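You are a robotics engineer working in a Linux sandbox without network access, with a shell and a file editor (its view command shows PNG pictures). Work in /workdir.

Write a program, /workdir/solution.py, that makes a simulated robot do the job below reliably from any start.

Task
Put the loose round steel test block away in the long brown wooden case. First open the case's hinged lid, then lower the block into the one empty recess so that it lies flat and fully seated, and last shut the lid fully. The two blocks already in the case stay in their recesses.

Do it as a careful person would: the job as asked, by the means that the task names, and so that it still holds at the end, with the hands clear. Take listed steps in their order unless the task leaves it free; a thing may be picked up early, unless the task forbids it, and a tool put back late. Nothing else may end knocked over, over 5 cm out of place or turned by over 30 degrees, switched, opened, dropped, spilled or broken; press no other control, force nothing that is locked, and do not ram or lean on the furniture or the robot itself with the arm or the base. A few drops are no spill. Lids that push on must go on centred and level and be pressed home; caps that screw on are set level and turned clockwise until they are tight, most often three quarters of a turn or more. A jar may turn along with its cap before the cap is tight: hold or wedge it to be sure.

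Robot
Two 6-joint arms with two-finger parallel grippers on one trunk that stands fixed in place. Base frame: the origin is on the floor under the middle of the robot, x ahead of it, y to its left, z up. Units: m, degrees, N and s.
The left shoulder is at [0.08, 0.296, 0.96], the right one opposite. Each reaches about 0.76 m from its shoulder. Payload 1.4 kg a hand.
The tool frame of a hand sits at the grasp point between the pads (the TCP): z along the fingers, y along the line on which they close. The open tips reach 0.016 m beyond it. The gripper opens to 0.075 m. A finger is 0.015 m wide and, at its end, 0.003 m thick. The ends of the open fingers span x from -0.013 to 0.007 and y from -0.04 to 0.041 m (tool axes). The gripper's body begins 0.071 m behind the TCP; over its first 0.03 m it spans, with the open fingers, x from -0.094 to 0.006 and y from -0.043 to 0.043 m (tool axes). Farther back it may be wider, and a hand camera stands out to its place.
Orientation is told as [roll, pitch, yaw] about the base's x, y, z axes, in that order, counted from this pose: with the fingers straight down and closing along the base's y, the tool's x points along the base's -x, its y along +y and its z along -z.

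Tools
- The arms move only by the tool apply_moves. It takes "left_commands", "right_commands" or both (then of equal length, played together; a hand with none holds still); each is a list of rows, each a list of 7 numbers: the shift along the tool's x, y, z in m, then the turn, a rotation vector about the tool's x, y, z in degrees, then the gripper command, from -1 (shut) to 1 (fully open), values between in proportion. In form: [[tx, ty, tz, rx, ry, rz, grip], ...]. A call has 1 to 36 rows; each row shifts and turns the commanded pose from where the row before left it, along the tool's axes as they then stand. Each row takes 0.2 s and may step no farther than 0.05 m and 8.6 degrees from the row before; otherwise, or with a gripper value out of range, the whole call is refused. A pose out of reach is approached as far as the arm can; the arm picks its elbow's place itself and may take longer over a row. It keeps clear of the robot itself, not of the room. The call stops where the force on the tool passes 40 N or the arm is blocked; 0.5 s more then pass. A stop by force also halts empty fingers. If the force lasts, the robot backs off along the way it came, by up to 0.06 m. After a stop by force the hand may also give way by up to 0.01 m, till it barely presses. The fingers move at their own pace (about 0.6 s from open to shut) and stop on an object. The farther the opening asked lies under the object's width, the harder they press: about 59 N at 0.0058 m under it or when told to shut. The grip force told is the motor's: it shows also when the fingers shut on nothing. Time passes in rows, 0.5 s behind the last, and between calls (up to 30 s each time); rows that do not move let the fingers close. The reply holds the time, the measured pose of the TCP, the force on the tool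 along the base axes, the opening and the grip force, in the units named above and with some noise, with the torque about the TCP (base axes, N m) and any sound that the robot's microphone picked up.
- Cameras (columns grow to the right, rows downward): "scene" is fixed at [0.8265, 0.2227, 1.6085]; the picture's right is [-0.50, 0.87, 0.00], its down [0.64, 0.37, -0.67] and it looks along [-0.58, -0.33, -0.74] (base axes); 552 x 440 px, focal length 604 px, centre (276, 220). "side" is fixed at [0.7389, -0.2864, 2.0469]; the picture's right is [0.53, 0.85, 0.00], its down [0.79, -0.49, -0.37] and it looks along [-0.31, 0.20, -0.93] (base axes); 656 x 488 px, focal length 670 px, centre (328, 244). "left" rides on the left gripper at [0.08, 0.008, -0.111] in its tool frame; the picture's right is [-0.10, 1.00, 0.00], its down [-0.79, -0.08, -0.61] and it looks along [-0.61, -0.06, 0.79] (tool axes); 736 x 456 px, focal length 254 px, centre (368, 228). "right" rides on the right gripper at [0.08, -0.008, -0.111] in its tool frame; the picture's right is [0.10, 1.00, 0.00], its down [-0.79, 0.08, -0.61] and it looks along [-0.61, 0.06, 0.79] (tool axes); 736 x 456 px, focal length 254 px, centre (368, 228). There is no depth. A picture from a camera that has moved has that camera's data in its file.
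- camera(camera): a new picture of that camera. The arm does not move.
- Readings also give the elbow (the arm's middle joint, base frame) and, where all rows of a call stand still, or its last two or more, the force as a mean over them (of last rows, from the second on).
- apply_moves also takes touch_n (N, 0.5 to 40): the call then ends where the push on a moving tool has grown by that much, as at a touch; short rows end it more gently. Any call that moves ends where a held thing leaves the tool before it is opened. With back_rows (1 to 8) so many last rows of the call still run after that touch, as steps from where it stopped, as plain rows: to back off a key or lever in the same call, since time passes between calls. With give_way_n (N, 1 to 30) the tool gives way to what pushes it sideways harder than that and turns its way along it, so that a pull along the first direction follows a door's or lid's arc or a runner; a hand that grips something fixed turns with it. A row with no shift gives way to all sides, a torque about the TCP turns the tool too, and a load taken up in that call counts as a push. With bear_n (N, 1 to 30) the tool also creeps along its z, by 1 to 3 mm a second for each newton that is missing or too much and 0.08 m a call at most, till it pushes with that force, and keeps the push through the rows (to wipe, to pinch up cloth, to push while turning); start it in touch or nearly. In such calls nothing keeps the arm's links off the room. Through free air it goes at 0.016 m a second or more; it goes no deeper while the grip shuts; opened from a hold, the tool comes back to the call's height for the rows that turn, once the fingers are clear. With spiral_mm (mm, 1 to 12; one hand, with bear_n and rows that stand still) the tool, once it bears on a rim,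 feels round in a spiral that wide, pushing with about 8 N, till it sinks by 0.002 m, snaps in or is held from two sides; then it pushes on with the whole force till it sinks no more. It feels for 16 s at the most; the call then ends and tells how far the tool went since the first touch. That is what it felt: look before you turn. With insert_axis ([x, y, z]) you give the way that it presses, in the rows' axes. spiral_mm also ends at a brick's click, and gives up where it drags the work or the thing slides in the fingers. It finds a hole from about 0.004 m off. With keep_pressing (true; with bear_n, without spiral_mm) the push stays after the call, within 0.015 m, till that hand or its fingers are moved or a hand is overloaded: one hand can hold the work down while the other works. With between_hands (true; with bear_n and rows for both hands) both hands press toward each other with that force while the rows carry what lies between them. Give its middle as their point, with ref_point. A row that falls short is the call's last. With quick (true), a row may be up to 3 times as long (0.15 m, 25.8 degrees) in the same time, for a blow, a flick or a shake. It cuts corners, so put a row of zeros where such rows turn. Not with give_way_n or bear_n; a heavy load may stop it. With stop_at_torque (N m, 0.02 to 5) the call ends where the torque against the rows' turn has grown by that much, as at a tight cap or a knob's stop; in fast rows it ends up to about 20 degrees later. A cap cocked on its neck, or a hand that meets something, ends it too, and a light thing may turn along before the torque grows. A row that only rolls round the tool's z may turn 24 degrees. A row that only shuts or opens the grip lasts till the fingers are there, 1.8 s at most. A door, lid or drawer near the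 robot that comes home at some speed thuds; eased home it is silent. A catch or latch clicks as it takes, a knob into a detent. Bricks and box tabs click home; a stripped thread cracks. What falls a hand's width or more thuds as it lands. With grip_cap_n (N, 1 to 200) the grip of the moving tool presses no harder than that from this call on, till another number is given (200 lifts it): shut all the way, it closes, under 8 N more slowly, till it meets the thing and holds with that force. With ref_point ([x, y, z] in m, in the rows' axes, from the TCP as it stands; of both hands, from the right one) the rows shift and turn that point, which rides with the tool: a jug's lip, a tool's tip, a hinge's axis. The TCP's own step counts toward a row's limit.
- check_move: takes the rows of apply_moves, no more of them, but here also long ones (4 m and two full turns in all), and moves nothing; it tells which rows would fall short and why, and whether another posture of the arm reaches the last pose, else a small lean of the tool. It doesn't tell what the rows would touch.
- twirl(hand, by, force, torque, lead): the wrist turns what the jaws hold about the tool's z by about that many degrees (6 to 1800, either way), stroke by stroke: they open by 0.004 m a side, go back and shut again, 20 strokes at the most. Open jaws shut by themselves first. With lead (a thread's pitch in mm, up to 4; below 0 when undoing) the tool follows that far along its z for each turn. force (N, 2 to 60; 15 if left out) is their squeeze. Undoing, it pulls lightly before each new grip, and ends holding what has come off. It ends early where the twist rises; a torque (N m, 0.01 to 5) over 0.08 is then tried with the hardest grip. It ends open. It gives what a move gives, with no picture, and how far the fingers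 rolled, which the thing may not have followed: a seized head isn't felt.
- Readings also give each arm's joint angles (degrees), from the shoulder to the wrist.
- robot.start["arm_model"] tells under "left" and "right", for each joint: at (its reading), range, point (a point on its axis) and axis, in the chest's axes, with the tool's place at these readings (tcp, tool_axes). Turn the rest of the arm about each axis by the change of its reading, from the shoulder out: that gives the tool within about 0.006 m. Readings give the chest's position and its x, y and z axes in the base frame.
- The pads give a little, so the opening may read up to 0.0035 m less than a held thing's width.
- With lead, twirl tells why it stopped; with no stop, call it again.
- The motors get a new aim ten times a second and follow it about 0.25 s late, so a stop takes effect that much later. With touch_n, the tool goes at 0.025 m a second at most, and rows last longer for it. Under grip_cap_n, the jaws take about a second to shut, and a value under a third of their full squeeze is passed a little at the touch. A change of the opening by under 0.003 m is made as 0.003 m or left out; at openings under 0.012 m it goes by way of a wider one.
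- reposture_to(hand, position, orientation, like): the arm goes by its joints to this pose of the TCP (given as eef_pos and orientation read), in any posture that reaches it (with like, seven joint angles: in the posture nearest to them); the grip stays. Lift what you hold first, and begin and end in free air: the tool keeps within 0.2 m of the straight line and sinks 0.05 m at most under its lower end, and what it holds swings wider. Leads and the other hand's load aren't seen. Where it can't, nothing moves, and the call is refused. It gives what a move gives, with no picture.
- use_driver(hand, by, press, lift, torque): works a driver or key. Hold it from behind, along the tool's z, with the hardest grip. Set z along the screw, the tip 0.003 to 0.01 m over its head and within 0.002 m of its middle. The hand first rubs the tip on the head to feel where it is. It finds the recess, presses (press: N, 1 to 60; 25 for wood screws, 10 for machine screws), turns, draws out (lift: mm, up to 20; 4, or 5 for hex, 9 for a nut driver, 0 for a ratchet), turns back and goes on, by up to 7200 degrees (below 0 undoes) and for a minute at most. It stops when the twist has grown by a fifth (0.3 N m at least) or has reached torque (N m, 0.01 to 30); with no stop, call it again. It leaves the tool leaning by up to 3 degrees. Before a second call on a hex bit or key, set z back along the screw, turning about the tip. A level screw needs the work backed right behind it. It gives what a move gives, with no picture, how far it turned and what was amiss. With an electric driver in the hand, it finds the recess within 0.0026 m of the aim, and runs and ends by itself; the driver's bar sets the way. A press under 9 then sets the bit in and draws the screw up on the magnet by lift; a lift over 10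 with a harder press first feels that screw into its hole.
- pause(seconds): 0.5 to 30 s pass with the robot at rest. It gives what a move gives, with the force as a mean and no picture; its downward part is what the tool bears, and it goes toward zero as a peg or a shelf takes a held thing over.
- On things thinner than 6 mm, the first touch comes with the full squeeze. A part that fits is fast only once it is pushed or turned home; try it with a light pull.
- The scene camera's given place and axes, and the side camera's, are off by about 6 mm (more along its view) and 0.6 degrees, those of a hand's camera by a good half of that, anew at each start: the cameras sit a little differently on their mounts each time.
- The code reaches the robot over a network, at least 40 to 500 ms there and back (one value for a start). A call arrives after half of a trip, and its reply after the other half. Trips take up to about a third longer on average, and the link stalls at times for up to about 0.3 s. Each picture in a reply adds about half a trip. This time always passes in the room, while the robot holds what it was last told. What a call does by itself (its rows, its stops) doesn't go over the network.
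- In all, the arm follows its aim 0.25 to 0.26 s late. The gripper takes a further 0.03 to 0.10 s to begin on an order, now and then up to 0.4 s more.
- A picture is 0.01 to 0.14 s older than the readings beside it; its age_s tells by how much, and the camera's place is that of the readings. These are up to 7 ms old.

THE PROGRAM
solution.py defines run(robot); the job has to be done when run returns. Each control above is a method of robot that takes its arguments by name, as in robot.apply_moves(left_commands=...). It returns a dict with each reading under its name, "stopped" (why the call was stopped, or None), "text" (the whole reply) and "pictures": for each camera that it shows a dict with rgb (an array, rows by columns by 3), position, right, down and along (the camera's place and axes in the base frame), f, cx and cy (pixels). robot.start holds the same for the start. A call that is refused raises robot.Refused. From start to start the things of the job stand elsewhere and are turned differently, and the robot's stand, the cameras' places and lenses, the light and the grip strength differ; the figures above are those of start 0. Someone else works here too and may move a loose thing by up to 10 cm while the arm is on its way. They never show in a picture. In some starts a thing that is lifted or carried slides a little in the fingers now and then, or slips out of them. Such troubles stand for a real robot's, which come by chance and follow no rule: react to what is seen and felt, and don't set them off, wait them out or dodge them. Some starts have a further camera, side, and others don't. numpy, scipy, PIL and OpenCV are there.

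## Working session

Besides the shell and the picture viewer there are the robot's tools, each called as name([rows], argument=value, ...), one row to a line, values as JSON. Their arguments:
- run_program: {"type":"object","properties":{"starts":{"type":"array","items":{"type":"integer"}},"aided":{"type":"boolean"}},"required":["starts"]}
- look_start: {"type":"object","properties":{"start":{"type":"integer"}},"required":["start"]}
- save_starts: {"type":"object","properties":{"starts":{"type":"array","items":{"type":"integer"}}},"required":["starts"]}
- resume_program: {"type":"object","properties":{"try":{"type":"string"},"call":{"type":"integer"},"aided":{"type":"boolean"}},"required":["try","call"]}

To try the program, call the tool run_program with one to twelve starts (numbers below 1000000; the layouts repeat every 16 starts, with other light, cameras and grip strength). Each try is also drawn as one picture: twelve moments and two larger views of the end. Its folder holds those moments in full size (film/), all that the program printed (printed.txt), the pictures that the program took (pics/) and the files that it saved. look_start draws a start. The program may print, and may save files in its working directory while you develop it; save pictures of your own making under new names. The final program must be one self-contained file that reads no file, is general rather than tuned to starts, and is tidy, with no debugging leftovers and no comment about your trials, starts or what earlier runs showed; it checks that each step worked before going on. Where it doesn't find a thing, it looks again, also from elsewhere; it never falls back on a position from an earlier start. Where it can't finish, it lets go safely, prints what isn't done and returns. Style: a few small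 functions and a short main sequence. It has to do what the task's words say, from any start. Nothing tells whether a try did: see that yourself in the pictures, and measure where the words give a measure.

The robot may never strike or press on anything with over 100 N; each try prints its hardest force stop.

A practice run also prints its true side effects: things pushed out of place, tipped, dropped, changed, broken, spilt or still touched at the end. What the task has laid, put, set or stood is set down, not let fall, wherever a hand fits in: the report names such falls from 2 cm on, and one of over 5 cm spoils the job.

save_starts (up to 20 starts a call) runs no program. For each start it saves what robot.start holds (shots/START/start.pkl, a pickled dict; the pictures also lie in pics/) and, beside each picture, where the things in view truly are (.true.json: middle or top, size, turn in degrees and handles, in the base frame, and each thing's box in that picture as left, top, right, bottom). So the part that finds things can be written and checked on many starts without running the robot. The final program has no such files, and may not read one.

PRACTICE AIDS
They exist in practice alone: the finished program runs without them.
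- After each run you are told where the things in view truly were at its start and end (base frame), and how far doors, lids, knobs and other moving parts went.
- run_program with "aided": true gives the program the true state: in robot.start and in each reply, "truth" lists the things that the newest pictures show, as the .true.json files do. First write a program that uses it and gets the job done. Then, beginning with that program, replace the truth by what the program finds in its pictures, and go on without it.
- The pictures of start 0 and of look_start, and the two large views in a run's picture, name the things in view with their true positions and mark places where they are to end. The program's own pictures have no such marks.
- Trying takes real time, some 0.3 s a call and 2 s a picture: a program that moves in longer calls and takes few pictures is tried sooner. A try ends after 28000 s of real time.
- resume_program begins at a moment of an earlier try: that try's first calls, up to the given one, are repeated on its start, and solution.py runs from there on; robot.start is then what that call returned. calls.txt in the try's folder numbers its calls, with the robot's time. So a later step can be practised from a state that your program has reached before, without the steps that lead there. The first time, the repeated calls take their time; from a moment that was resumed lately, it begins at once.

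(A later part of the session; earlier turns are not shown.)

View /workdir/my/rep.png

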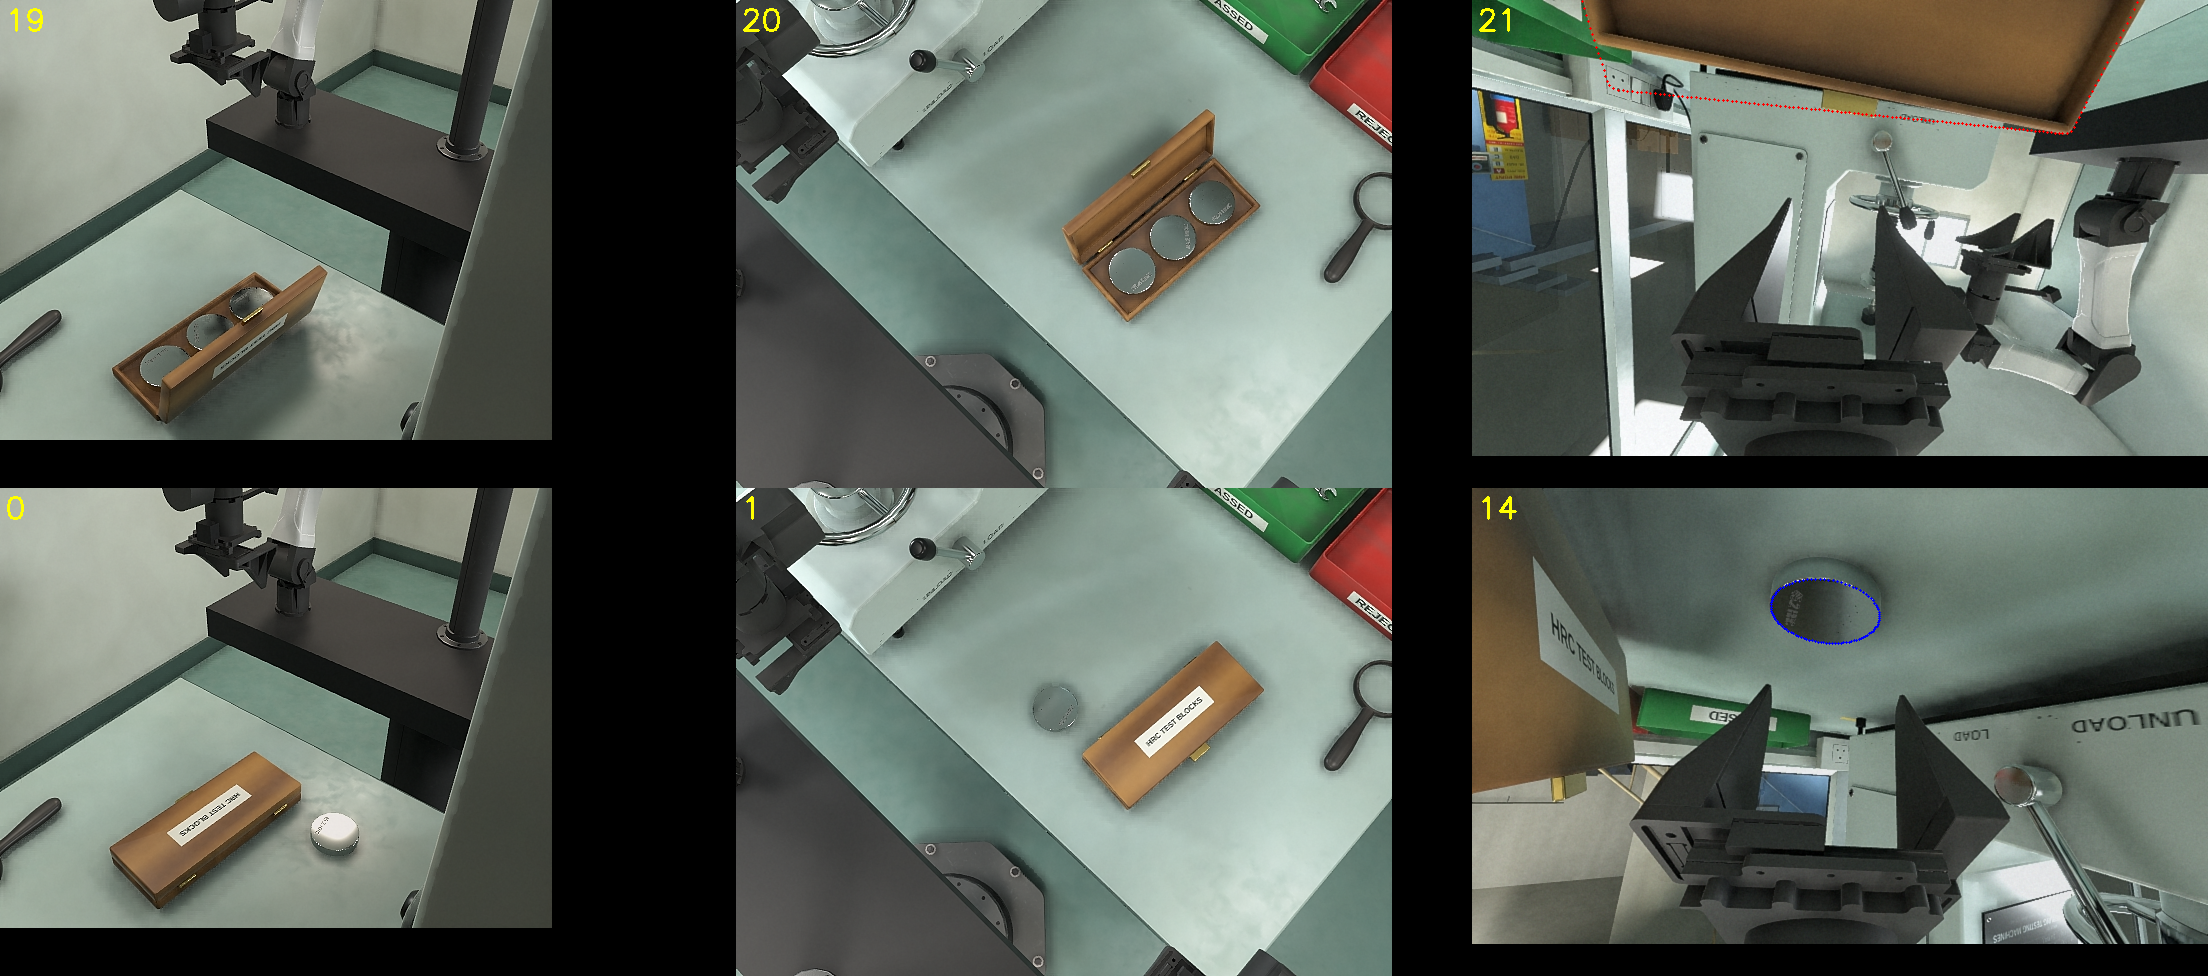

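```bash
cd /workdir/src; ls -la; cat build.sh; wc -l p*.py dbg.py; cat p0_head.py p1_chain.py p2_find.py
```

```text
total 256
drwxr-xr-x  2 agent agent  4096 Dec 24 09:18 .
drwxr-xr-x 10 agent agent  4096 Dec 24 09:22 ..
-rw-r--r--  1 agent agent  1571 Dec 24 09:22 brief.py
-rw-r--r--  1 agent agent   257 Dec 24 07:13 build.sh
-rw-r--r--  1 agent agent  1150 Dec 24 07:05 common.py
-rw-r--r--  1 agent agent   266 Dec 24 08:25 data.py
-rw-r--r--  1 agent agent  3610 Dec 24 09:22 dbg.py
-rw-r--r--  1 agent agent   730 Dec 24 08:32 fits.py
-rw-r--r--  1 agent agent    34 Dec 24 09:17 o1.txt
-rw-r--r--  1 agent agent   142 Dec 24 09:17 o2.txt
-rw-r--r--  1 agent agent  4484 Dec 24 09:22 p0_head.py
-rw-r--r--  1 agent agent  4607 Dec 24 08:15 p1_chain.py
-rw-r--r--  1 agent agent  7472 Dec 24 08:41 p2_find.py
-rw-r--r--  1 agent agent  5688 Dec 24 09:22 p3_fit.py
-rw-r--r--  1 agent agent  5444 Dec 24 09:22 p4_arm.py
-rw-r--r--  1 agent agent  5937 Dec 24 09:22 p5_plan.py
-rw-r--r--  1 agent agent 10506 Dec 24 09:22 p6_job.py
-rw-r--r--  1 agent agent  1436 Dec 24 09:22 rep.py
-rw-r--r--  1 agent agent   544 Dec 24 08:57 t_ang.py
-rw-r--r--  1 agent agent   874 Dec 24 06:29 t_balls.py
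-rw-r--r--  1 agent agent  1448 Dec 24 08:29 t_blk.py
-rw-r--r--  1 agent agent   983 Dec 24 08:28 t_blk2.py
-rw-r--r--  1 agent agent  1461 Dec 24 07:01 t_block.py
-rw-r--r--  1 agent agent   339 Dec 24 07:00 t_block2.py
-rw-r--r--  1 agent agent   746 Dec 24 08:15 t_carry.py
-rw-r--r--  1 agent agent   650 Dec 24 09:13 t_cart.py
-rw-r--r--  1 agent agent  1431 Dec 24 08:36 t_case.py
-rw-r--r--  1 agent agent  1148 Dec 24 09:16 t_conv0.py
-rw-r--r--  1 agent agent   734 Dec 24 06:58 t_find.py
-rw-r--r--  1 agent agent  1154 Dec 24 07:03 t_fing.py
-rw-r--r--  1 agent agent  1130 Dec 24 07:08 t_fit.py
-rw-r--r--  1 agent agent   748 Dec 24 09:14 t_home.py
-rw-r--r--  1 agent agent  1161 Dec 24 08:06 t_lev.py
-rw-r--r--  1 agent agent   917 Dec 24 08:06 t_lev2.py
-rw-r--r--  1 agent agent   235 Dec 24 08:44 t_m.py
-rw-r--r--  1 agent agent   859 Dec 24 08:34 t_m2.py
-rw-r--r--  1 agent agent   920 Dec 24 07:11 t_p10.py
-rw-r--r--  1 agent agent  1402 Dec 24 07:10 t_plan.py
-rw-r--r--  1 agent agent   808 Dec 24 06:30 t_plan2.py
-rw-r--r--  1 agent agent   791 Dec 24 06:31 t_plan3.py
-rw-r--r--  1 agent agent  1081 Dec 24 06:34 t_plan4.py
-rw-r--r--  1 agent agent  1056 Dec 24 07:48 t_play.py
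-rw-r--r--  1 agent agent  1411 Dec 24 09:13 t_reach.py
-rw-r--r--  1 agent agent   623 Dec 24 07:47 t_rng.py
-rw-r--r--  1 agent agent  1036 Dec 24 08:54 t_s10.py
-rw-r--r--  1 agent agent   611 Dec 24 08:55 t_s10b.py
-rw-r--r--  1 agent agent   892 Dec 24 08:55 t_s10c.py
-rw-r--r--  1 agent agent   466 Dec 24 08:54 t_sw.py
-rw-r--r--  1 agent agent  1077 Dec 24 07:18 t_tab.py
-rw-r--r--  1 agent agent   391 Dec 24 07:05 t_tester.py
-rw-r--r--  1 agent agent   603 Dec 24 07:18 t_track.py
-rw-r--r--  1 agent agent   606 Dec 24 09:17 t_v.py
-rw-r--r--  1 agent agent   867 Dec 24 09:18 t_v2.py
-rw-r--r--  1 agent agent   324 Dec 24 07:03 x_collect.py
-rw-r--r--  1 agent agent  1774 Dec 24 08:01 x_swing.py
-rw-r--r--  1 agent agent   606 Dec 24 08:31 zoom.py
cd /workdir/src; cat p[0-9]_*.py dbg.py > ../solution.py; [ "$1" = noside ] && sed -i 's/^NOSIDE = False/NOSIDE = True/' ../solution.py; python3 -m pyflakes ../solution.py 2>/dev/null; python3 -c "import sys; sys.path.insert(0,'/workdir'); import solution"
  119 p0_head.py
   80 p1_chain.py
  142 p2_find.py
  107 p3_fit.py
  113 p4_arm.py
  100 p5_plan.py
  256 p6_job.py
   67 dbg.py
  984 total
"""Open the wooden case, seat the loose test block in it and shut the lid.

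Poses are 4x4 matrices; lengths are in metres and angles in degrees. The case's frame
lies on the bench under its middle, with x along the case and y toward the hinge.
"""
from collections import namedtuple
from functools import partial

import cv2
import numpy as np
from numpy.linalg import inv, norm
from scipy.spatial import ConvexHull
from scipy.spatial.transform import Rotation

BENCH = 0.8
UP = np.array([0.0, 0.0, 1.0])

# The case and the block.
BASE = np.array([[-0.125, -0.048, 0.0], [0.125, 0.048, 0.016]])
LID = np.array([[-0.125, -0.048, 0.016], [0.125, 0.048, 0.0325]])
WALLS = np.array([[-0.122, -0.045, -1.0], [0.122, 0.045, 1.0]])
LABEL = np.array([[-0.06, -0.015, 0.0324], [0.06, 0.015, 0.0325]])
HINGE = np.array([0.0, 0.049, 0.016])
TAB = np.array([0.0, -0.055, 0.022])
TAB_WIDTH, OPEN = 0.03, 105.0
RESTS = (0.0, 7.0, 74.0, 78.0, 82.0, 86.0, 90.0, OPEN)  # shut, propped on a block, held by friction, at the stop
RECESSES = np.array([[0.0, 0.0, 0.007], [-0.075, 0.0, 0.007], [0.075, 0.0, 0.007]])
RADIUS, FACE, THICK = 0.032, 0.0315, 0.012

# Boxes round the hardness tester (from its lever's pivot) and round the robot's trunk.
LEVER = np.linspace([0.0, -0.03, 0.9], [-0.065, -0.03, 1.012], 6)
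TESTER = [([-0.178, 0, 0.8], [0.36, 0.23, 0.95]), ([0.07, 0, 0.8], [0.36, 0.23, 1.5]),
          ([-0.13, -0.01, 1.24], [0.36, 0.23, 1.5]), ([-0.16, 0.017, 0.9], [0.04, 0.213, 1.012]),
          ([-0.163, 0.103, 1.0], [-0.139, 0.127, 1.085]), ([-0.1, 0.077, 1.0], [-0.024, 0.153, 1.3]),
          ([-0.2, -0.66, 0.0], [1.0, 1.0, BENCH]), *zip(LEVER - 0.014, LEVER + 0.014)]
TRUNK = [([-0.1, -0.45, 0.0], [0.145, 0.45, 0.89]), ([-0.08, -0.04, 0.8], [0.0, 0.04, 2.0])]
PARKED = ([-0.25, -0.09, -0.14], [0.14, 0.09, 0.4])

# The hand.
SPAN, RELEASE = 0.075, 0.072
PAD, TIP = np.array([-0.001, 0.0, 0.009]), np.array([0.0, 0.0, 0.015])
FINGERTIP = np.array([[-0.013, 0, 0.005], [-0.008, 0, 0.016], [0.007, 0, 0.016], [0.007, 0, 0.002]])
DOWN = np.diag([-1.0, 1.0, -1.0])
FINGER = [(0.0143, -0.004, 0.003), (-0.0035, -0.022, 0.006), (-0.046, -0.07, 0.027), (-0.06, -0.094, 0.027)]
PALM = np.array([[-0.094, -0.045, -0.11], [0.01, 0.045, -0.05]])
PLAY = np.array([0.16, 0.78, 0.42, 0.38, 0.27, 0.25])  # half the dead band that friction gives each joint

VANTAGES = np.array([[0.33, 0.03, 1.03], [0.33, -0.2, 1.03]])
HOVER, LIFT, NEAR, ROOMY = 0.06, 0.04, 0.018, 0.4
ROUGH, FINE = (0.012, 3.5), (0.004, 1.2)  # how far a pose may be off before and after a first close look


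class Trouble(Exception):
    """A step cannot be done as things stand."""


# ---------------------------------------------------------------- geometry

def unit(v):
    return v / norm(v, axis=-1, keepdims=True)


def dot(a, b):
    return np.sum(a * b, axis=-1)


def vector(*parts):
    return np.stack(np.broadcast_arrays(*parts), -1).astype(float)


def grid(*axes):
    return vector(*np.ix_(*axes)).reshape(-1, len(axes))


def spin(rotvec):
    flat = Rotation.from_rotvec(np.reshape(rotvec, (-1, 3)), degrees=True).as_matrix()
    return flat.reshape(np.shape(rotvec) + (3,))


def rotvec(T):
    return Rotation.from_matrix(T[:3, :3]).as_rotvec(degrees=True)


def turn(x=0.0, y=0.0, z=0.0):
    return spin(vector(0, 0, z)) @ spin(vector(0, y, 0)) @ spin(vector(x, 0, 0))


def frame(R=np.eye(3), at=np.zeros(3), anchor=np.zeros(3)):
    """The pose with axes R whose own point `anchor` lies at `at`."""
    origin = at - np.einsum('...ij,...j', R, anchor)
    T = np.tile(np.eye(4), origin.shape[:-1] + (1, 1)) if origin.ndim > 1 else np.eye(4)
    T[..., :3, :3], T[..., :3, 3] = R, origin
    return T


def apply(T, points):
    points = np.asarray(points, float)
    moved = np.atleast_2d(points) @ np.swapaxes(T[..., :3, :3], -1, -2) + T[..., None, :3, 3]
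    return moved[..., 0, :] if points.ndim == 1 else moved


def on_bench(x, y, yaw=0.0, height=BENCH):
    return frame(turn(z=yaw), vector(x, y, height))


def lid_frame(angle):
    return frame(turn(x=-np.asarray(angle)), HINGE, HINGE)


ABOUT = on_bench(0, 0, 180, 0)
ON_TAB = grid(np.linspace(-0.012, 0.012, 5), [-0.05, -0.054, -0.058], [0.022])
ON_HINGES = grid([-0.081, -0.069, 0.069, 0.081], [0.05], [0.016])


def box_distance(T, box, points):
    low, high = np.asarray(box)
    beyond = np.abs(apply(inv(T), points) - (low + high) / 2) - (high - low) / 2
    return norm(np.maximum(beyond, 0), axis=-1) + np.minimum(beyond.max(-1), 0)


# ---------------------------------------------------------------- the arms

class Chain:
    """Closed-form kinematics and the outer shape of one arm."""

    def __init__(self, start, side):
        model, used = start['arm_model'][side], [0, 1, 3, 4, 5, 6]
        chest = frame(np.array(start['chest axes']).T, np.array(start['chest position']))
        self.at = np.array(model['at'])[used]
        self.low, self.high = np.array(model['range'])[used].T
        self.point = P = apply(chest, np.array(model['point'])[used])
        self.axis = A = unit(np.array(model['axis'])[used] @ chest[:3, :3].T)
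        self.rest = chest @ frame(spin(rotvec(np.array(model['tool_axes']).T)), np.array(model['tcp']))
        wrist, ahead = P[5] + A[5] * dot(P[4] - P[5], A[5]), np.cross(A[1], UP)
        self.wrist = apply(inv(self.rest), wrist)
        self.shoulder = dot(P[1] - P[0], ahead)
        self.upper, self.fore = norm(P[2] - P[1]), norm(P[3] - P[2])
        self.neck = np.array([A[4], np.cross(A[4], A[1])]) @ (P[3] - wrist) * np.sign(A[4] @ ahead)
        self.sign = np.sign([A[0][2], 1, 1, 1, A[4] @ ahead, -A[5] @ self.rest[:3, 2]])
        self.zero = self.posture(self.rest)[0]

    def posture(self, T):
        """Raw joint angles for tool poses T, and points along the arm."""
        wrist, x, z = apply(T, self.wrist), T[..., :3, 0], T[..., :3, 2]
        ahead = unit((wrist - self.point[0]) * [1, 1, 0])
        across = np.cross(UP, ahead)
        roll = unit(np.cross(z, across))
        knuckle = wrist + self.neck[0] * roll + self.neck[1] * np.cross(roll, across)
        shoulder = np.r_[self.point[0, :2], self.point[1, 2]] + self.shoulder * ahead

        def dip(v):
            return np.arctan2(-v[..., 2], dot(v, ahead))

        span = norm(knuckle - shoulder, axis=-1)
        bend = (span ** 2 + self.upper ** 2 - self.fore ** 2) / (2 * span * self.upper)
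        lift = dip(knuckle - shoulder) - np.arccos(np.clip(bend, -1, 1))
        elbow = shoulder + self.upper * (np.cos(lift)[..., None] * ahead - np.sin(lift)[..., None] * UP)
        fore = dip(knuckle - elbow)
        raw = vector(np.arctan2(ahead[..., 1], ahead[..., 0]), lift, fore - lift, dip(roll) - fore,
                     np.arcsin(np.clip(dot(z, across), -1, 1)),
                     np.arctan2(dot(np.cross(roll, x), z), -dot(roll, x)))
        points = [*np.linspace(elbow, knuckle, 6), knuckle + 0.05 * roll, wrist + 0.04 * roll, wrist + 0.07 * roll]
        return np.degrees(raw), np.stack(points, -2)

    def joints(self, T):
        q = self.at + self.sign * (self.posture(T)[0] - self.zero)
        middle = (self.low + self.high) / 2
        return middle + (q - middle + 180) % 360 - 180

    def pose(self, q):
        T = np.eye(4)
        for axis, point, angle in zip(self.axis, self.point, (q - self.at).T):
            T = T @ frame(spin(np.multiply.outer(angle, axis)), point, point)
        return T @ self.rest

    def balls(self, T, opening):
        """Centres and radii of balls that fill the hand and forearm."""
        finger = [(0.003, -0.004, 0.001), (-0.02, -0.004, 0.001), (0, -0.014, 0.006), (-0.028, -0.014, 0.006),
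                  (-0.004, -0.029, 0.01), (-0.04, -0.029, 0.01)] + [(x, -0.049, 0.015) for x in (-0.009, -0.044, -0.079)]
        hand = [(x, side * (opening / 2 + r), z, r) for x, z, r in finger for side in (-1, 1)]
        hand += [(x, y, -0.072, 0.017) for x, y in grid([-0.009, -0.044, -0.079], [-0.03, 0, 0.03])]
        hand += [(-0.044, 0, z, 0.031) for z in (-0.11, -0.14, -0.17)]
        hand = np.array(hand + [(0.085, 0, -0.116, 0.02), (0.05, 0, -0.112, 0.012), (0.015, 0, -0.11, 0.012)])
        arm = self.posture(T)[1]
        return np.concatenate([apply(T, hand[:, :3]), arm], -2), np.r_[hand[:, 3], np.full(arm.shape[-2], 0.038)]

    def ease(self, T, boxes, opening=SPAN, passing=False):
        """How freely poses T can be taken: 0 at a contact or a joint's limit, 1 with room to spare."""
        centres, radii = self.balls(T, opening)
        pad = apply(T, PAD)[..., None, :]
        if passing:
            centres, radii = np.concatenate([centres, pad + ring(0.024, -0.003, 6)], -2), np.r_[radii, [0.012] * 6]
        wanted = np.clip(0.15 * norm(centres - pad, axis=-1), 0.025 * passing, 0.025)
        q = self.joints(T)
        bend = np.abs(self.posture(T)[0][..., 2])
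        ease = np.minimum(np.minimum(q - self.low, self.high - q).min(-1) / 8, (bend - 12) / 25)
        for place, box in boxes:
            ease = np.minimum(ease, ((box_distance(place, box, centres) - radii) / wanted).min(-1))
        return ease

# ---------------------------------------------------------------- finding things

View = namedtuple('View', 'rgb pose focal centre')


def view_of(picture):
    axes = np.array([picture['right'], picture['down'], picture['along']]).T
    return View(np.float32(picture['rgb']), frame(axes, np.array(picture['position'])), picture['f'],
                np.array([picture['cx'], picture['cy']]) - 0.5)


def project(view, points):
    local = apply(inv(view.pose), points)
    return view.focal * local[..., :2] / np.maximum(local[..., 2:], 1e-3) + view.centre


def sample(image, pixels):
    """The image's values at the pixels; NaN outside it."""
    flat = np.float32(np.clip(pixels, -9, 9999)).reshape(-1, pixels.shape[-2], 2)
    values = cv2.remap(np.float32(image), flat, None, cv2.INTER_LINEAR, borderValue=(np.nan,) * 4)
    return values.reshape(pixels.shape[:-1] + image.shape[2:])


def colours(view, blur=0.8):
    return cv2.GaussianBlur(view.rgb, (0, 0), blur) + 4


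def wooden(view):
    red, green, blue = colours(view).transpose(2, 0, 1)
    return np.uint8((red - green > 0.06 * red) & (green - blue > 0.15 * green))


def average(values):
    return np.nan_to_num(values).mean(-1)


def ring(radius, height, count):
    return apply(frame(turn(z=np.arange(count) * 360 / count)), [radius, 0, height])


def rater(views, images, probes, judge):
    """Rates places (x, y, yaw) by what `judge` makes of each image's values at the probes."""
    def rate(places):
        points = apply(on_bench(*np.transpose(places)), probes)
        return np.array([judge(sample(image, project(view, points))) for view, image in zip(views, images)])
    return rate


def search(rate, places, steps):
    """The x, y and yaw that rate best, and their rating in the picture that shows them best."""
    around = np.unique(grid(*[[-1, 0, 1]] * 3) * steps, axis=0)
    for shrink in (2, 3, 5, 8, 15, 15):
        scores = np.hstack([rate(some) for some in np.array_split(places, len(places) // 4000 + 1)])
        order = np.argsort(scores.sum(0))[-8:]
        best, places = places[order[-1]], (places[order, None] + around / shrink).reshape(-1, 3)
    return best, scores[:, order[-1]].max()


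def contrast(values):
    """Mean difference between the first and second half of the probes, taken in pairs."""
    first, second = np.split(values, 2, -1)
    return average(first - second)


def find_tester(fixed, moving):
    """The tester's frame, from the edges of the bench and the tester's black parts."""
    front, right = grid([-0.19], np.linspace(-0.62, -0.02, 21), [0]), grid(np.linspace(-0.16, 0.2, 10), [-0.65], [0])
    pairs = [np.stack([edge + inward, edge - inward], 1) for edge, inward in ((front, [0.014, 0, 0]), (right, [0, 0.014, 0]))]
    for black, gap in [(LEVER[-1], 0.024)] * 2 + [([-0.062, 0.115, 1.08], 0.035), ([-0.151, 0.115, 1.05], 0.02)]:
        pairs.append(black + np.stack([ring(gap, -BENCH, 6), ring(0.005, -BENCH, 6)], 1))
    probes = np.concatenate(pairs).transpose(1, 0, 2).reshape(-1, 3)
    on_edge = np.tile(np.arange(len(probes) // 2) < len(front) + len(right), 2)

    def judge(values):
        return contrast(np.clip(np.where(on_edge, values - 0.5, values - 0.25) / 0.3, 0, 1))

    places = grid(np.arange(0.4, 1.0, 0.02), np.arange(0.0, 0.6, 0.02), np.arange(-60, 61, 3))
    for views in (fixed + moving, fixed):
        reds = [colours(view, 1.5)[..., 0] for view in views]
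        place, score = search(rater(views, [red / np.percentile(red, 85) for red in reds], probes, judge), places, [0.02, 0.02, 2])
        places = place + grid(*[np.arange(-3, 4)] * 3) * [0.008, 0.008, 1]
    return on_bench(*place, height=0), score


def wood_overlap(view, angle, places):
    """How well the wood of the case, drawn at each place, covers the wood in the picture."""
    cases, lid = on_bench(*places.T), lid_frame(angle)
    parts = [(grid(*BASE.T), 1), *((recess + ring(RADIUS, THICK, 10), 0) for recess in RECESSES[1:]),
             (apply(lid, grid(*LID.T)), 1), (apply(lid, grid(*LABEL.T)), 0)]
    corners = [np.int32(np.clip(project(view, apply(cases, points)), -999, 1999) * 16) for points, _ in parts]
    label_shows = apply(inv(cases @ lid), view.pose[:3, 3])[:, 2] > LID[1, 2]
    wood, scores = wooden(view), []
    for i in range(len(places)):
        drawn = np.zeros_like(wood)
        for pixels, (_, shade) in zip(corners, parts if label_shows[i] else parts[:-1]):
            cv2.fillConvexPoly(drawn, cv2.convexHull(pixels[i]), shade, shift=4)
        scores.append(2 * cv2.countNonZero(drawn & wood) - cv2.countNonZero(drawn))
    return np.array(scores) / max(wood.sum(), 2000)


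def find_case(views):
    """The case's frame, its lid's angle, the rating, and the views shifted so that each shows the case just there."""
    places = grid(np.arange(0.25, 0.85, 0.025), np.arange(-0.45, 0.45, 0.025), np.arange(0, 360, 20))
    near_wood = rater(views, map(wooden, views), ring(0.04, 0.02, 8), average)(places).sum(0)
    places, found = places[np.argsort(near_wood)[-1200:]], []
    for angle in (0.0, OPEN):
        place, _ = search(lambda some: [wood_overlap(view, angle, some) for view in views], places, [0.025, 0.025, 20])
        own, scores = zip(*(search(lambda some: [wood_overlap(view, angle, some)], place[None], [0.025, 0.025, 6]) for view in views))
        found.append((sum(scores), angle, on_bench(*place), own, scores))
    _, angle, case, own, scores = max(found, key=lambda item: item[0])
    views = [view._replace(pose=case @ inv(on_bench(*place)) @ view.pose) if score > 0.3 else view
             for view, place, score in zip(views, own, scores)]
    if angle == 0:
        case = max(case, case @ ABOUT, key=lambda T: sum(brass(view, T, np.r_[ON_TAB, ON_HINGES]) for view in views))
    return case, angle, max(scores), views


def brass(view, case, probes):
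    red, green, blue = colours(view).transpose(2, 0, 1)
    return average(sample(np.clip((green - blue - np.abs(red - green)) / green, 0, 0.3), project(view, apply(case, probes))))


def roundness(values):
    """High where the probes of `find_block` lie round a disc's rim, unless a black ring, like the magnifier's, surrounds it."""
    face, within, rim, without, collar, beyond, before, after = np.moveaxis(values.reshape(len(values), 8, -1, 3), 1, 0)
    edge = np.ptp([within, rim, without], axis=0).max(-1) - np.abs(before - after).max(-1)
    black = ((np.minimum(face, beyond) - collar)[..., 1] > 0.3) & (collar[..., 0] - collar[..., 2] < 0.22)
    red, green, _ = np.moveaxis(face - beyond, -1, 0)
    apart = np.clip((np.abs(red - green) + 0.15 * np.abs(green)) / 0.06, 0, 1)
    wood = face[..., 0] - face[..., 2] > 0.35
    return average(np.clip((edge - 0.02) / 0.06, 0, 1) * ~black) * (1 - average(black)) * np.sqrt(average(apart * (1 - 0.7 * wood)))


def find_block(views, feet, doubt):
    """The block's frame and its rating, among the given places of its foot, less the doubt about each."""
    rings = [ring(radius, THICK, 24) for radius in (0.024, 0.029, FACE, 0.034, 0.04, 0.05)]
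    probes = np.concatenate(rings + [rings[2] @ turn(z=by) for by in (-4.5, 4.5)])
    rate = rater(views, [np.log(colours(view, 0.7)) for view in views], probes, roundness)
    scores = np.hstack([rate(some) for some in np.array_split(np.insert(feet, 2, 0, axis=1), 30)])
    scores = scores.max(0) + 0.15 * (np.median(scores, 0) - scores.max(0)) - doubt
    return frame(at=feet[scores.argmax()]), scores.max()
```

```bash
cd /workdir/src; cat p3_fit.py p4_arm.py
```

```text
# ---------------------------------------------------------------- fitting outlines

def rounded(box, bevel):
    directions = unit(np.delete(grid(*[[-1, 0, 1]] * 3), 13, 0))
    return (grid(*(box + [[bevel], [-bevel]]).T)[:, None] + bevel * directions).reshape(-1, 3)


def finger_parts(opening, sections, margin=0.0):
    """Both fingers between the given cross-sections (z, front edge's x, thickness)."""
    return [np.concatenate([grid([front - margin, 0.006 + margin], [-margin, thick + margin], [z + margin])
                            for z, front, thick in sections]) * [1, side, 1] + [0, side * opening / 2, 0]
            for side in (-1, 1)]


def outline(eye, parts, screens, marks=()):
    """Place, direction and outward normal of points on the outline of convex parts, and of marks, unless hidden."""
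    cones, edges = [], list(marks)
    for corners in [*parts, *screens]:
        hull = ConvexHull(np.r_[[eye], corners])
        sides = (hull.simplices == 0).any(1)
        cones.append(hull.equations[sides])
        ends = hull.points[np.sort(hull.simplices[sides])[:, 1:]] if len(cones) <= len(parts) else []
        for (a, b), plane in zip(ends, cones[-1]):
            count = round(norm(unit(a - eye) - unit(b - eye)) / 0.012)
            edges += [(a + (b - a) * (i + 0.5) / count, unit(b - a), plane[:3]) for i in range(count)]
    edges = np.reshape(edges, (-1, 3, 3))
    for planes in cones:
        edges = edges[(edges[:, 0] @ planes[:, :3].T + planes[:, 3]).max(1) > -1e-6]
    return edges


def case_outline(angle, eye, screens):
    lid = lid_frame(angle)
    edges = outline(eye, [rounded(BASE, 0.0025), apply(lid, rounded(LID, 0.0025))], screens)
    if apply(inv(lid), eye)[2] > LID[1, 2] + 0.03:
        edges = np.r_[edges, outline(eye, [apply(lid, grid(*LABEL.T))], screens) * [[1], [1], [-1]]]
    return edges


def block_outline(eye, screens):
    out = ring(1, 0, 96)
    return outline(eye, [], screens, np.stack([FACE * out + THICK * UP, np.cross(UP, out), out], 1))


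def woodiness(view):
    red, green, _ = colours(view).transpose(2, 0, 1)
    return (red - green) / 8


def edge_strength(image, pixels, normals):
    step = np.nan_to_num(sample(image, pixels - normals) - sample(image, pixels + normals))
    return step if image.ndim == 2 else norm(step, axis=-1)


def pixel_outline(view, shape, T, screens):
    """Points of the shape's outline that the picture shows: in its own frame, as pixels, and their normals there."""
    edges = shape(apply(inv(T), view.pose[:3, 3]), [apply(inv(T), part) for part in screens])
    pixels, along, out = (project(view, apply(T, edges[:, 0] + 1e-3 * d)) for d in (0, edges[:, 1], edges[:, 2]))
    normals = unit(along - pixels + 1e-9)[:, ::-1] * [1, -1]
    normals *= np.sign(dot(normals, out - pixels))[:, None]
    seen = ((pixels > 3) & (pixels < np.array(view.rgb.shape[1::-1]) - 4)).all(1)
    return edges[seen, 0], pixels[seen], normals[seen]


def nudged(view, T, change):
    """T shifted and turned, along the camera's axes, about a point near the fingertips."""
    pivot = np.array([0, 0, 0.14])
    return view.pose @ frame(spin(change[..., 3:]), pivot + change[..., :3], pivot) @ inv(view.pose) @ T


def snap(view, image, shape, guess, slack, screens, change):
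    """Draws the outline of the nudged guess onto the nearest edges; returns the pose and the share found."""
    for width in (9, 6, 4, 3, 3):
        points, pixels, normals = pixel_outline(view, shape, nudged(view, guess, change), screens)
        if len(points) < 20:
            return guess, 0.0
        steps = np.arange(-width, width + 0.1, 0.5)
        strength = edge_strength(image, pixels[:, None] + steps[:, None] * normals[:, None], normals[:, None])
        best = (strength * np.exp(-2 * (steps / width) ** 2)).argmax(1)[:, None]
        peak = np.take_along_axis(strength, best, 1)
        crest = np.maximum(strength - 0.6 * peak, 1e-9) * (np.abs(steps - steps[best]) <= 2)
        found = dot(pixels, normals) + crest @ steps / crest.sum(1)
        for _ in range(3):
            poses = nudged(view, guess, change + np.eye(7, 6, -1) * slack / 100)
            now, *nearby = dot(project(view, apply(poses, points)), normals)
            J = (nearby - now) * 100
            weight = (peak[:, 0] > 0.7) / (1 + (5 * (found - now) / width) ** 2) ** 2 / (0.5 * width) ** 2
            change = change + slack * np.linalg.solve(J * weight @ J.T + np.eye(6), J * weight @ (found - now) - change / slack)
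    return nudged(view, guess, change), np.mean(np.clip(peak[:, 0] - 0.3, 0, 1) * (np.abs(found - now) < 1.3))


def fit(view, image, shape, guess, slack, screens=()):
    """Moves a shape from the guessed pose till its outline lies on the image's edges.

    `slack` says how far the guess may be off, in shift and in turn. Returns the pose and the share of the outline found."""
    points, _, normals = pixel_outline(view, shape, guess, screens)
    if len(points) < 20:
        return guess, 0.0
    some, slack, sideways, starts = slice(0, None, len(points) // 100 + 1), np.repeat(slack, 3), np.linspace(-2.5, 2.5, 29), []
    for depth, tilt in grid(np.linspace(-2.4, 2.4, 9), np.linspace(-2, 2, 5)):
        changes = grid(sideways, sideways, [depth], [tilt], [0], [0]) * slack
        pixels = project(view, apply(nudged(view, guess, changes), points[some]))
        support = np.clip(edge_strength(image, pixels, 2 * normals[some]), -2, 3).sum(1)
        starts.append((support.max(), changes[support.argmax()]))
    starts.sort(key=lambda start: start[0])
    return max((snap(view, image, shape, guess, slack, screens, change) for _, change in starts[-6:]), key=lambda end: end[1])

class Arm(Chain):
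    """One arm and its camera. Poses are true ones: what the camera shows corrects the motors' readings."""

    def __init__(self, robot, side):
        super().__init__(robot.start, side)
        self.robot, self.side, self.grip, self.mishaps = robot, side, 1.0, 0
        self.note(robot.start)
        self.way = np.zeros(6)
        self.forget()
        view = view_of(robot.start['pictures'][side])
        self.lens, self.lens_errors = inv(self.read) @ view.pose, []
        self.calibrate(view)
        self.home = frame(DOWN, np.r_[self.point[0, :2] + [0.14, 0], 0.99])

    def note(self, reply):
        self.read = frame(turn(*reply[self.side + '_orientation']) @ DOWN, np.array(reply[self.side + '_eef_pos']))
        self.width = reply[self.side + '_grip_width']

    def forget(self):
        self.aim, self.shift, self.twist = self.read, np.zeros(3), np.eye(3)

    def tool(self):
        return frame(self.twist @ self.read[:3, :3], self.read[:3, 3] + self.shift)

    def joints_for(self, T):
        return self.joints(frame(self.twist.T @ T[..., :3, :3], T[..., :3, 3] - self.shift))

    def send(self, rows, **options):
        for first in range(0, len(rows), 36):
            reply = self.robot.apply_moves(**{self.side + '_commands': rows[first:first + 36]}, **options)
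            self.note(reply)
            if reply['stopped']:
                self.aim = self.read
                self.mishaps += 'left the tool' not in reply['stopped']
                raise Trouble(reply['stopped'])
            if 'out of reach' in reply['text']:
                self.aim = self.read if np.any(rows[0][:6]) else frame(self.read[:3, :3], self.aim[:3, 3])
                return

    def drive(self, goals, stride):
        """Runs the joints through the goals, taking up a joint's dead band wherever it turns round."""
        q = self.joints(self.read)
        lag, aims = np.clip(self.joints(self.aim) - q, -5, 5), []
        for goal in goals:
            moves = np.abs(goal - q) > 0.08
            way = np.where(moves, np.sign(goal - q), self.way)
            lag, self.way = lag + PLAY * (way - self.way), way
            aims += [q + lag, np.where(moves, goal, q) + lag]
            q = aims[-1] - lag
        rows = []
        for aim in self.pose(np.clip(aims, self.low + 0.5, self.high - 0.5)):
            step = inv(self.aim) @ aim
            count = int(np.ceil(max(norm(step[:3, 3]) / stride, norm(rotvec(step)) / 7) - 0.01))
            for i in range(count):
                part = rotvec(step) / count
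                rows.append([*map(float, np.r_[spin(-i * part) @ step[:3, 3] / count, part]), self.grip])
            self.aim = aim if count else self.aim
        self.send(rows)

    def move(self, goal, within=0.0015):
        """A short straight move, repeated till the readings show the goal."""
        for _ in range(4):
            step = inv(self.tool()) @ goal
            if norm(apply(step, PAD) - PAD) < within and norm(rotvec(step)) < 1.5:
                break
            shares = np.linspace(0, 1, int(norm(step[:3, 3]) / 0.02) + 2)[1:, None]
            self.drive(self.joints_for(self.tool() @ frame(spin(shares * rotvec(step)), shares * step[:3, 3])), 0.012)

    def check_at(self, goal, within):
        if norm(apply(self.tool(), PAD) - apply(goal, PAD)) > within:
            self.mishaps += 1
            raise Trouble(f'the {self.side} hand did not get there')

    def sweep(self, goal):
        """A move that is straight in the joints."""
        q = self.joints(self.read)
        self.drive(np.linspace(q, goal, int(np.abs(goal - q).max() / 4) + 2)[1:], 0.035)

    def open(self, opening, force=200):
        self.grip = 2 * opening / SPAN - 1
        self.send([[0, 0, 0, 0, 0, 0, self.grip]], grip_cap_n=force)

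    def holds_block(self):
        return self.grip < 0 and abs(self.width - 2 * RADIUS) < 0.006

    def calibrate(self, view):
        """Measures how the camera sits on its mount from where the fingertips show."""
        view = view._replace(pose=self.lens)
        tips, rest = finger_parts(self.width, FINGER[:2]), finger_parts(self.width, FINGER[1:], 0.0003)
        darkness = -np.log(colours(view)[..., 0]) / 0.15
        T, share = fit(view, darkness, lambda eye, _: outline(eye, tips, rest), np.eye(4), (0.005, 0.3))
        if share > 0.85:
            self.lens_errors.append(apply(T, PAD) - PAD)

    def look(self):
        view = view_of(self.robot.camera(camera=self.side)['pictures'][self.side])
        if self.grip > 0 and len(self.lens_errors) < 5:
            self.calibrate(view)
        error = np.median(self.lens_errors, 0) if self.lens_errors else np.zeros(3)
        return view._replace(pose=self.tool() @ frame(at=-error) @ self.lens)

    def screens(self):
        """What hides things from the hand's camera."""
        parts = [*finger_parts(self.width, FINGER[:2], 0.002), *finger_parts(self.width, FINGER[1:], 0.002), grid(*PALM.T)]
        block = apply(self.tool(), PAD) + np.r_[ring(0.035, -0.013, 16), ring(0.035, 0.006, 16)]
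        return [apply(self.tool(), part) for part in parts] + [block] * self.holds_block()

    def correct(self, known, seen):
        """Corrects the readings so that a thing seen at one pose comes to lie at its known pose."""
        tool = known @ inv(seen) @ self.tool()
        self.shift, self.twist = tool[:3, 3] - self.read[:3, 3], tool[:3, :3] @ self.read[:3, :3].T
```

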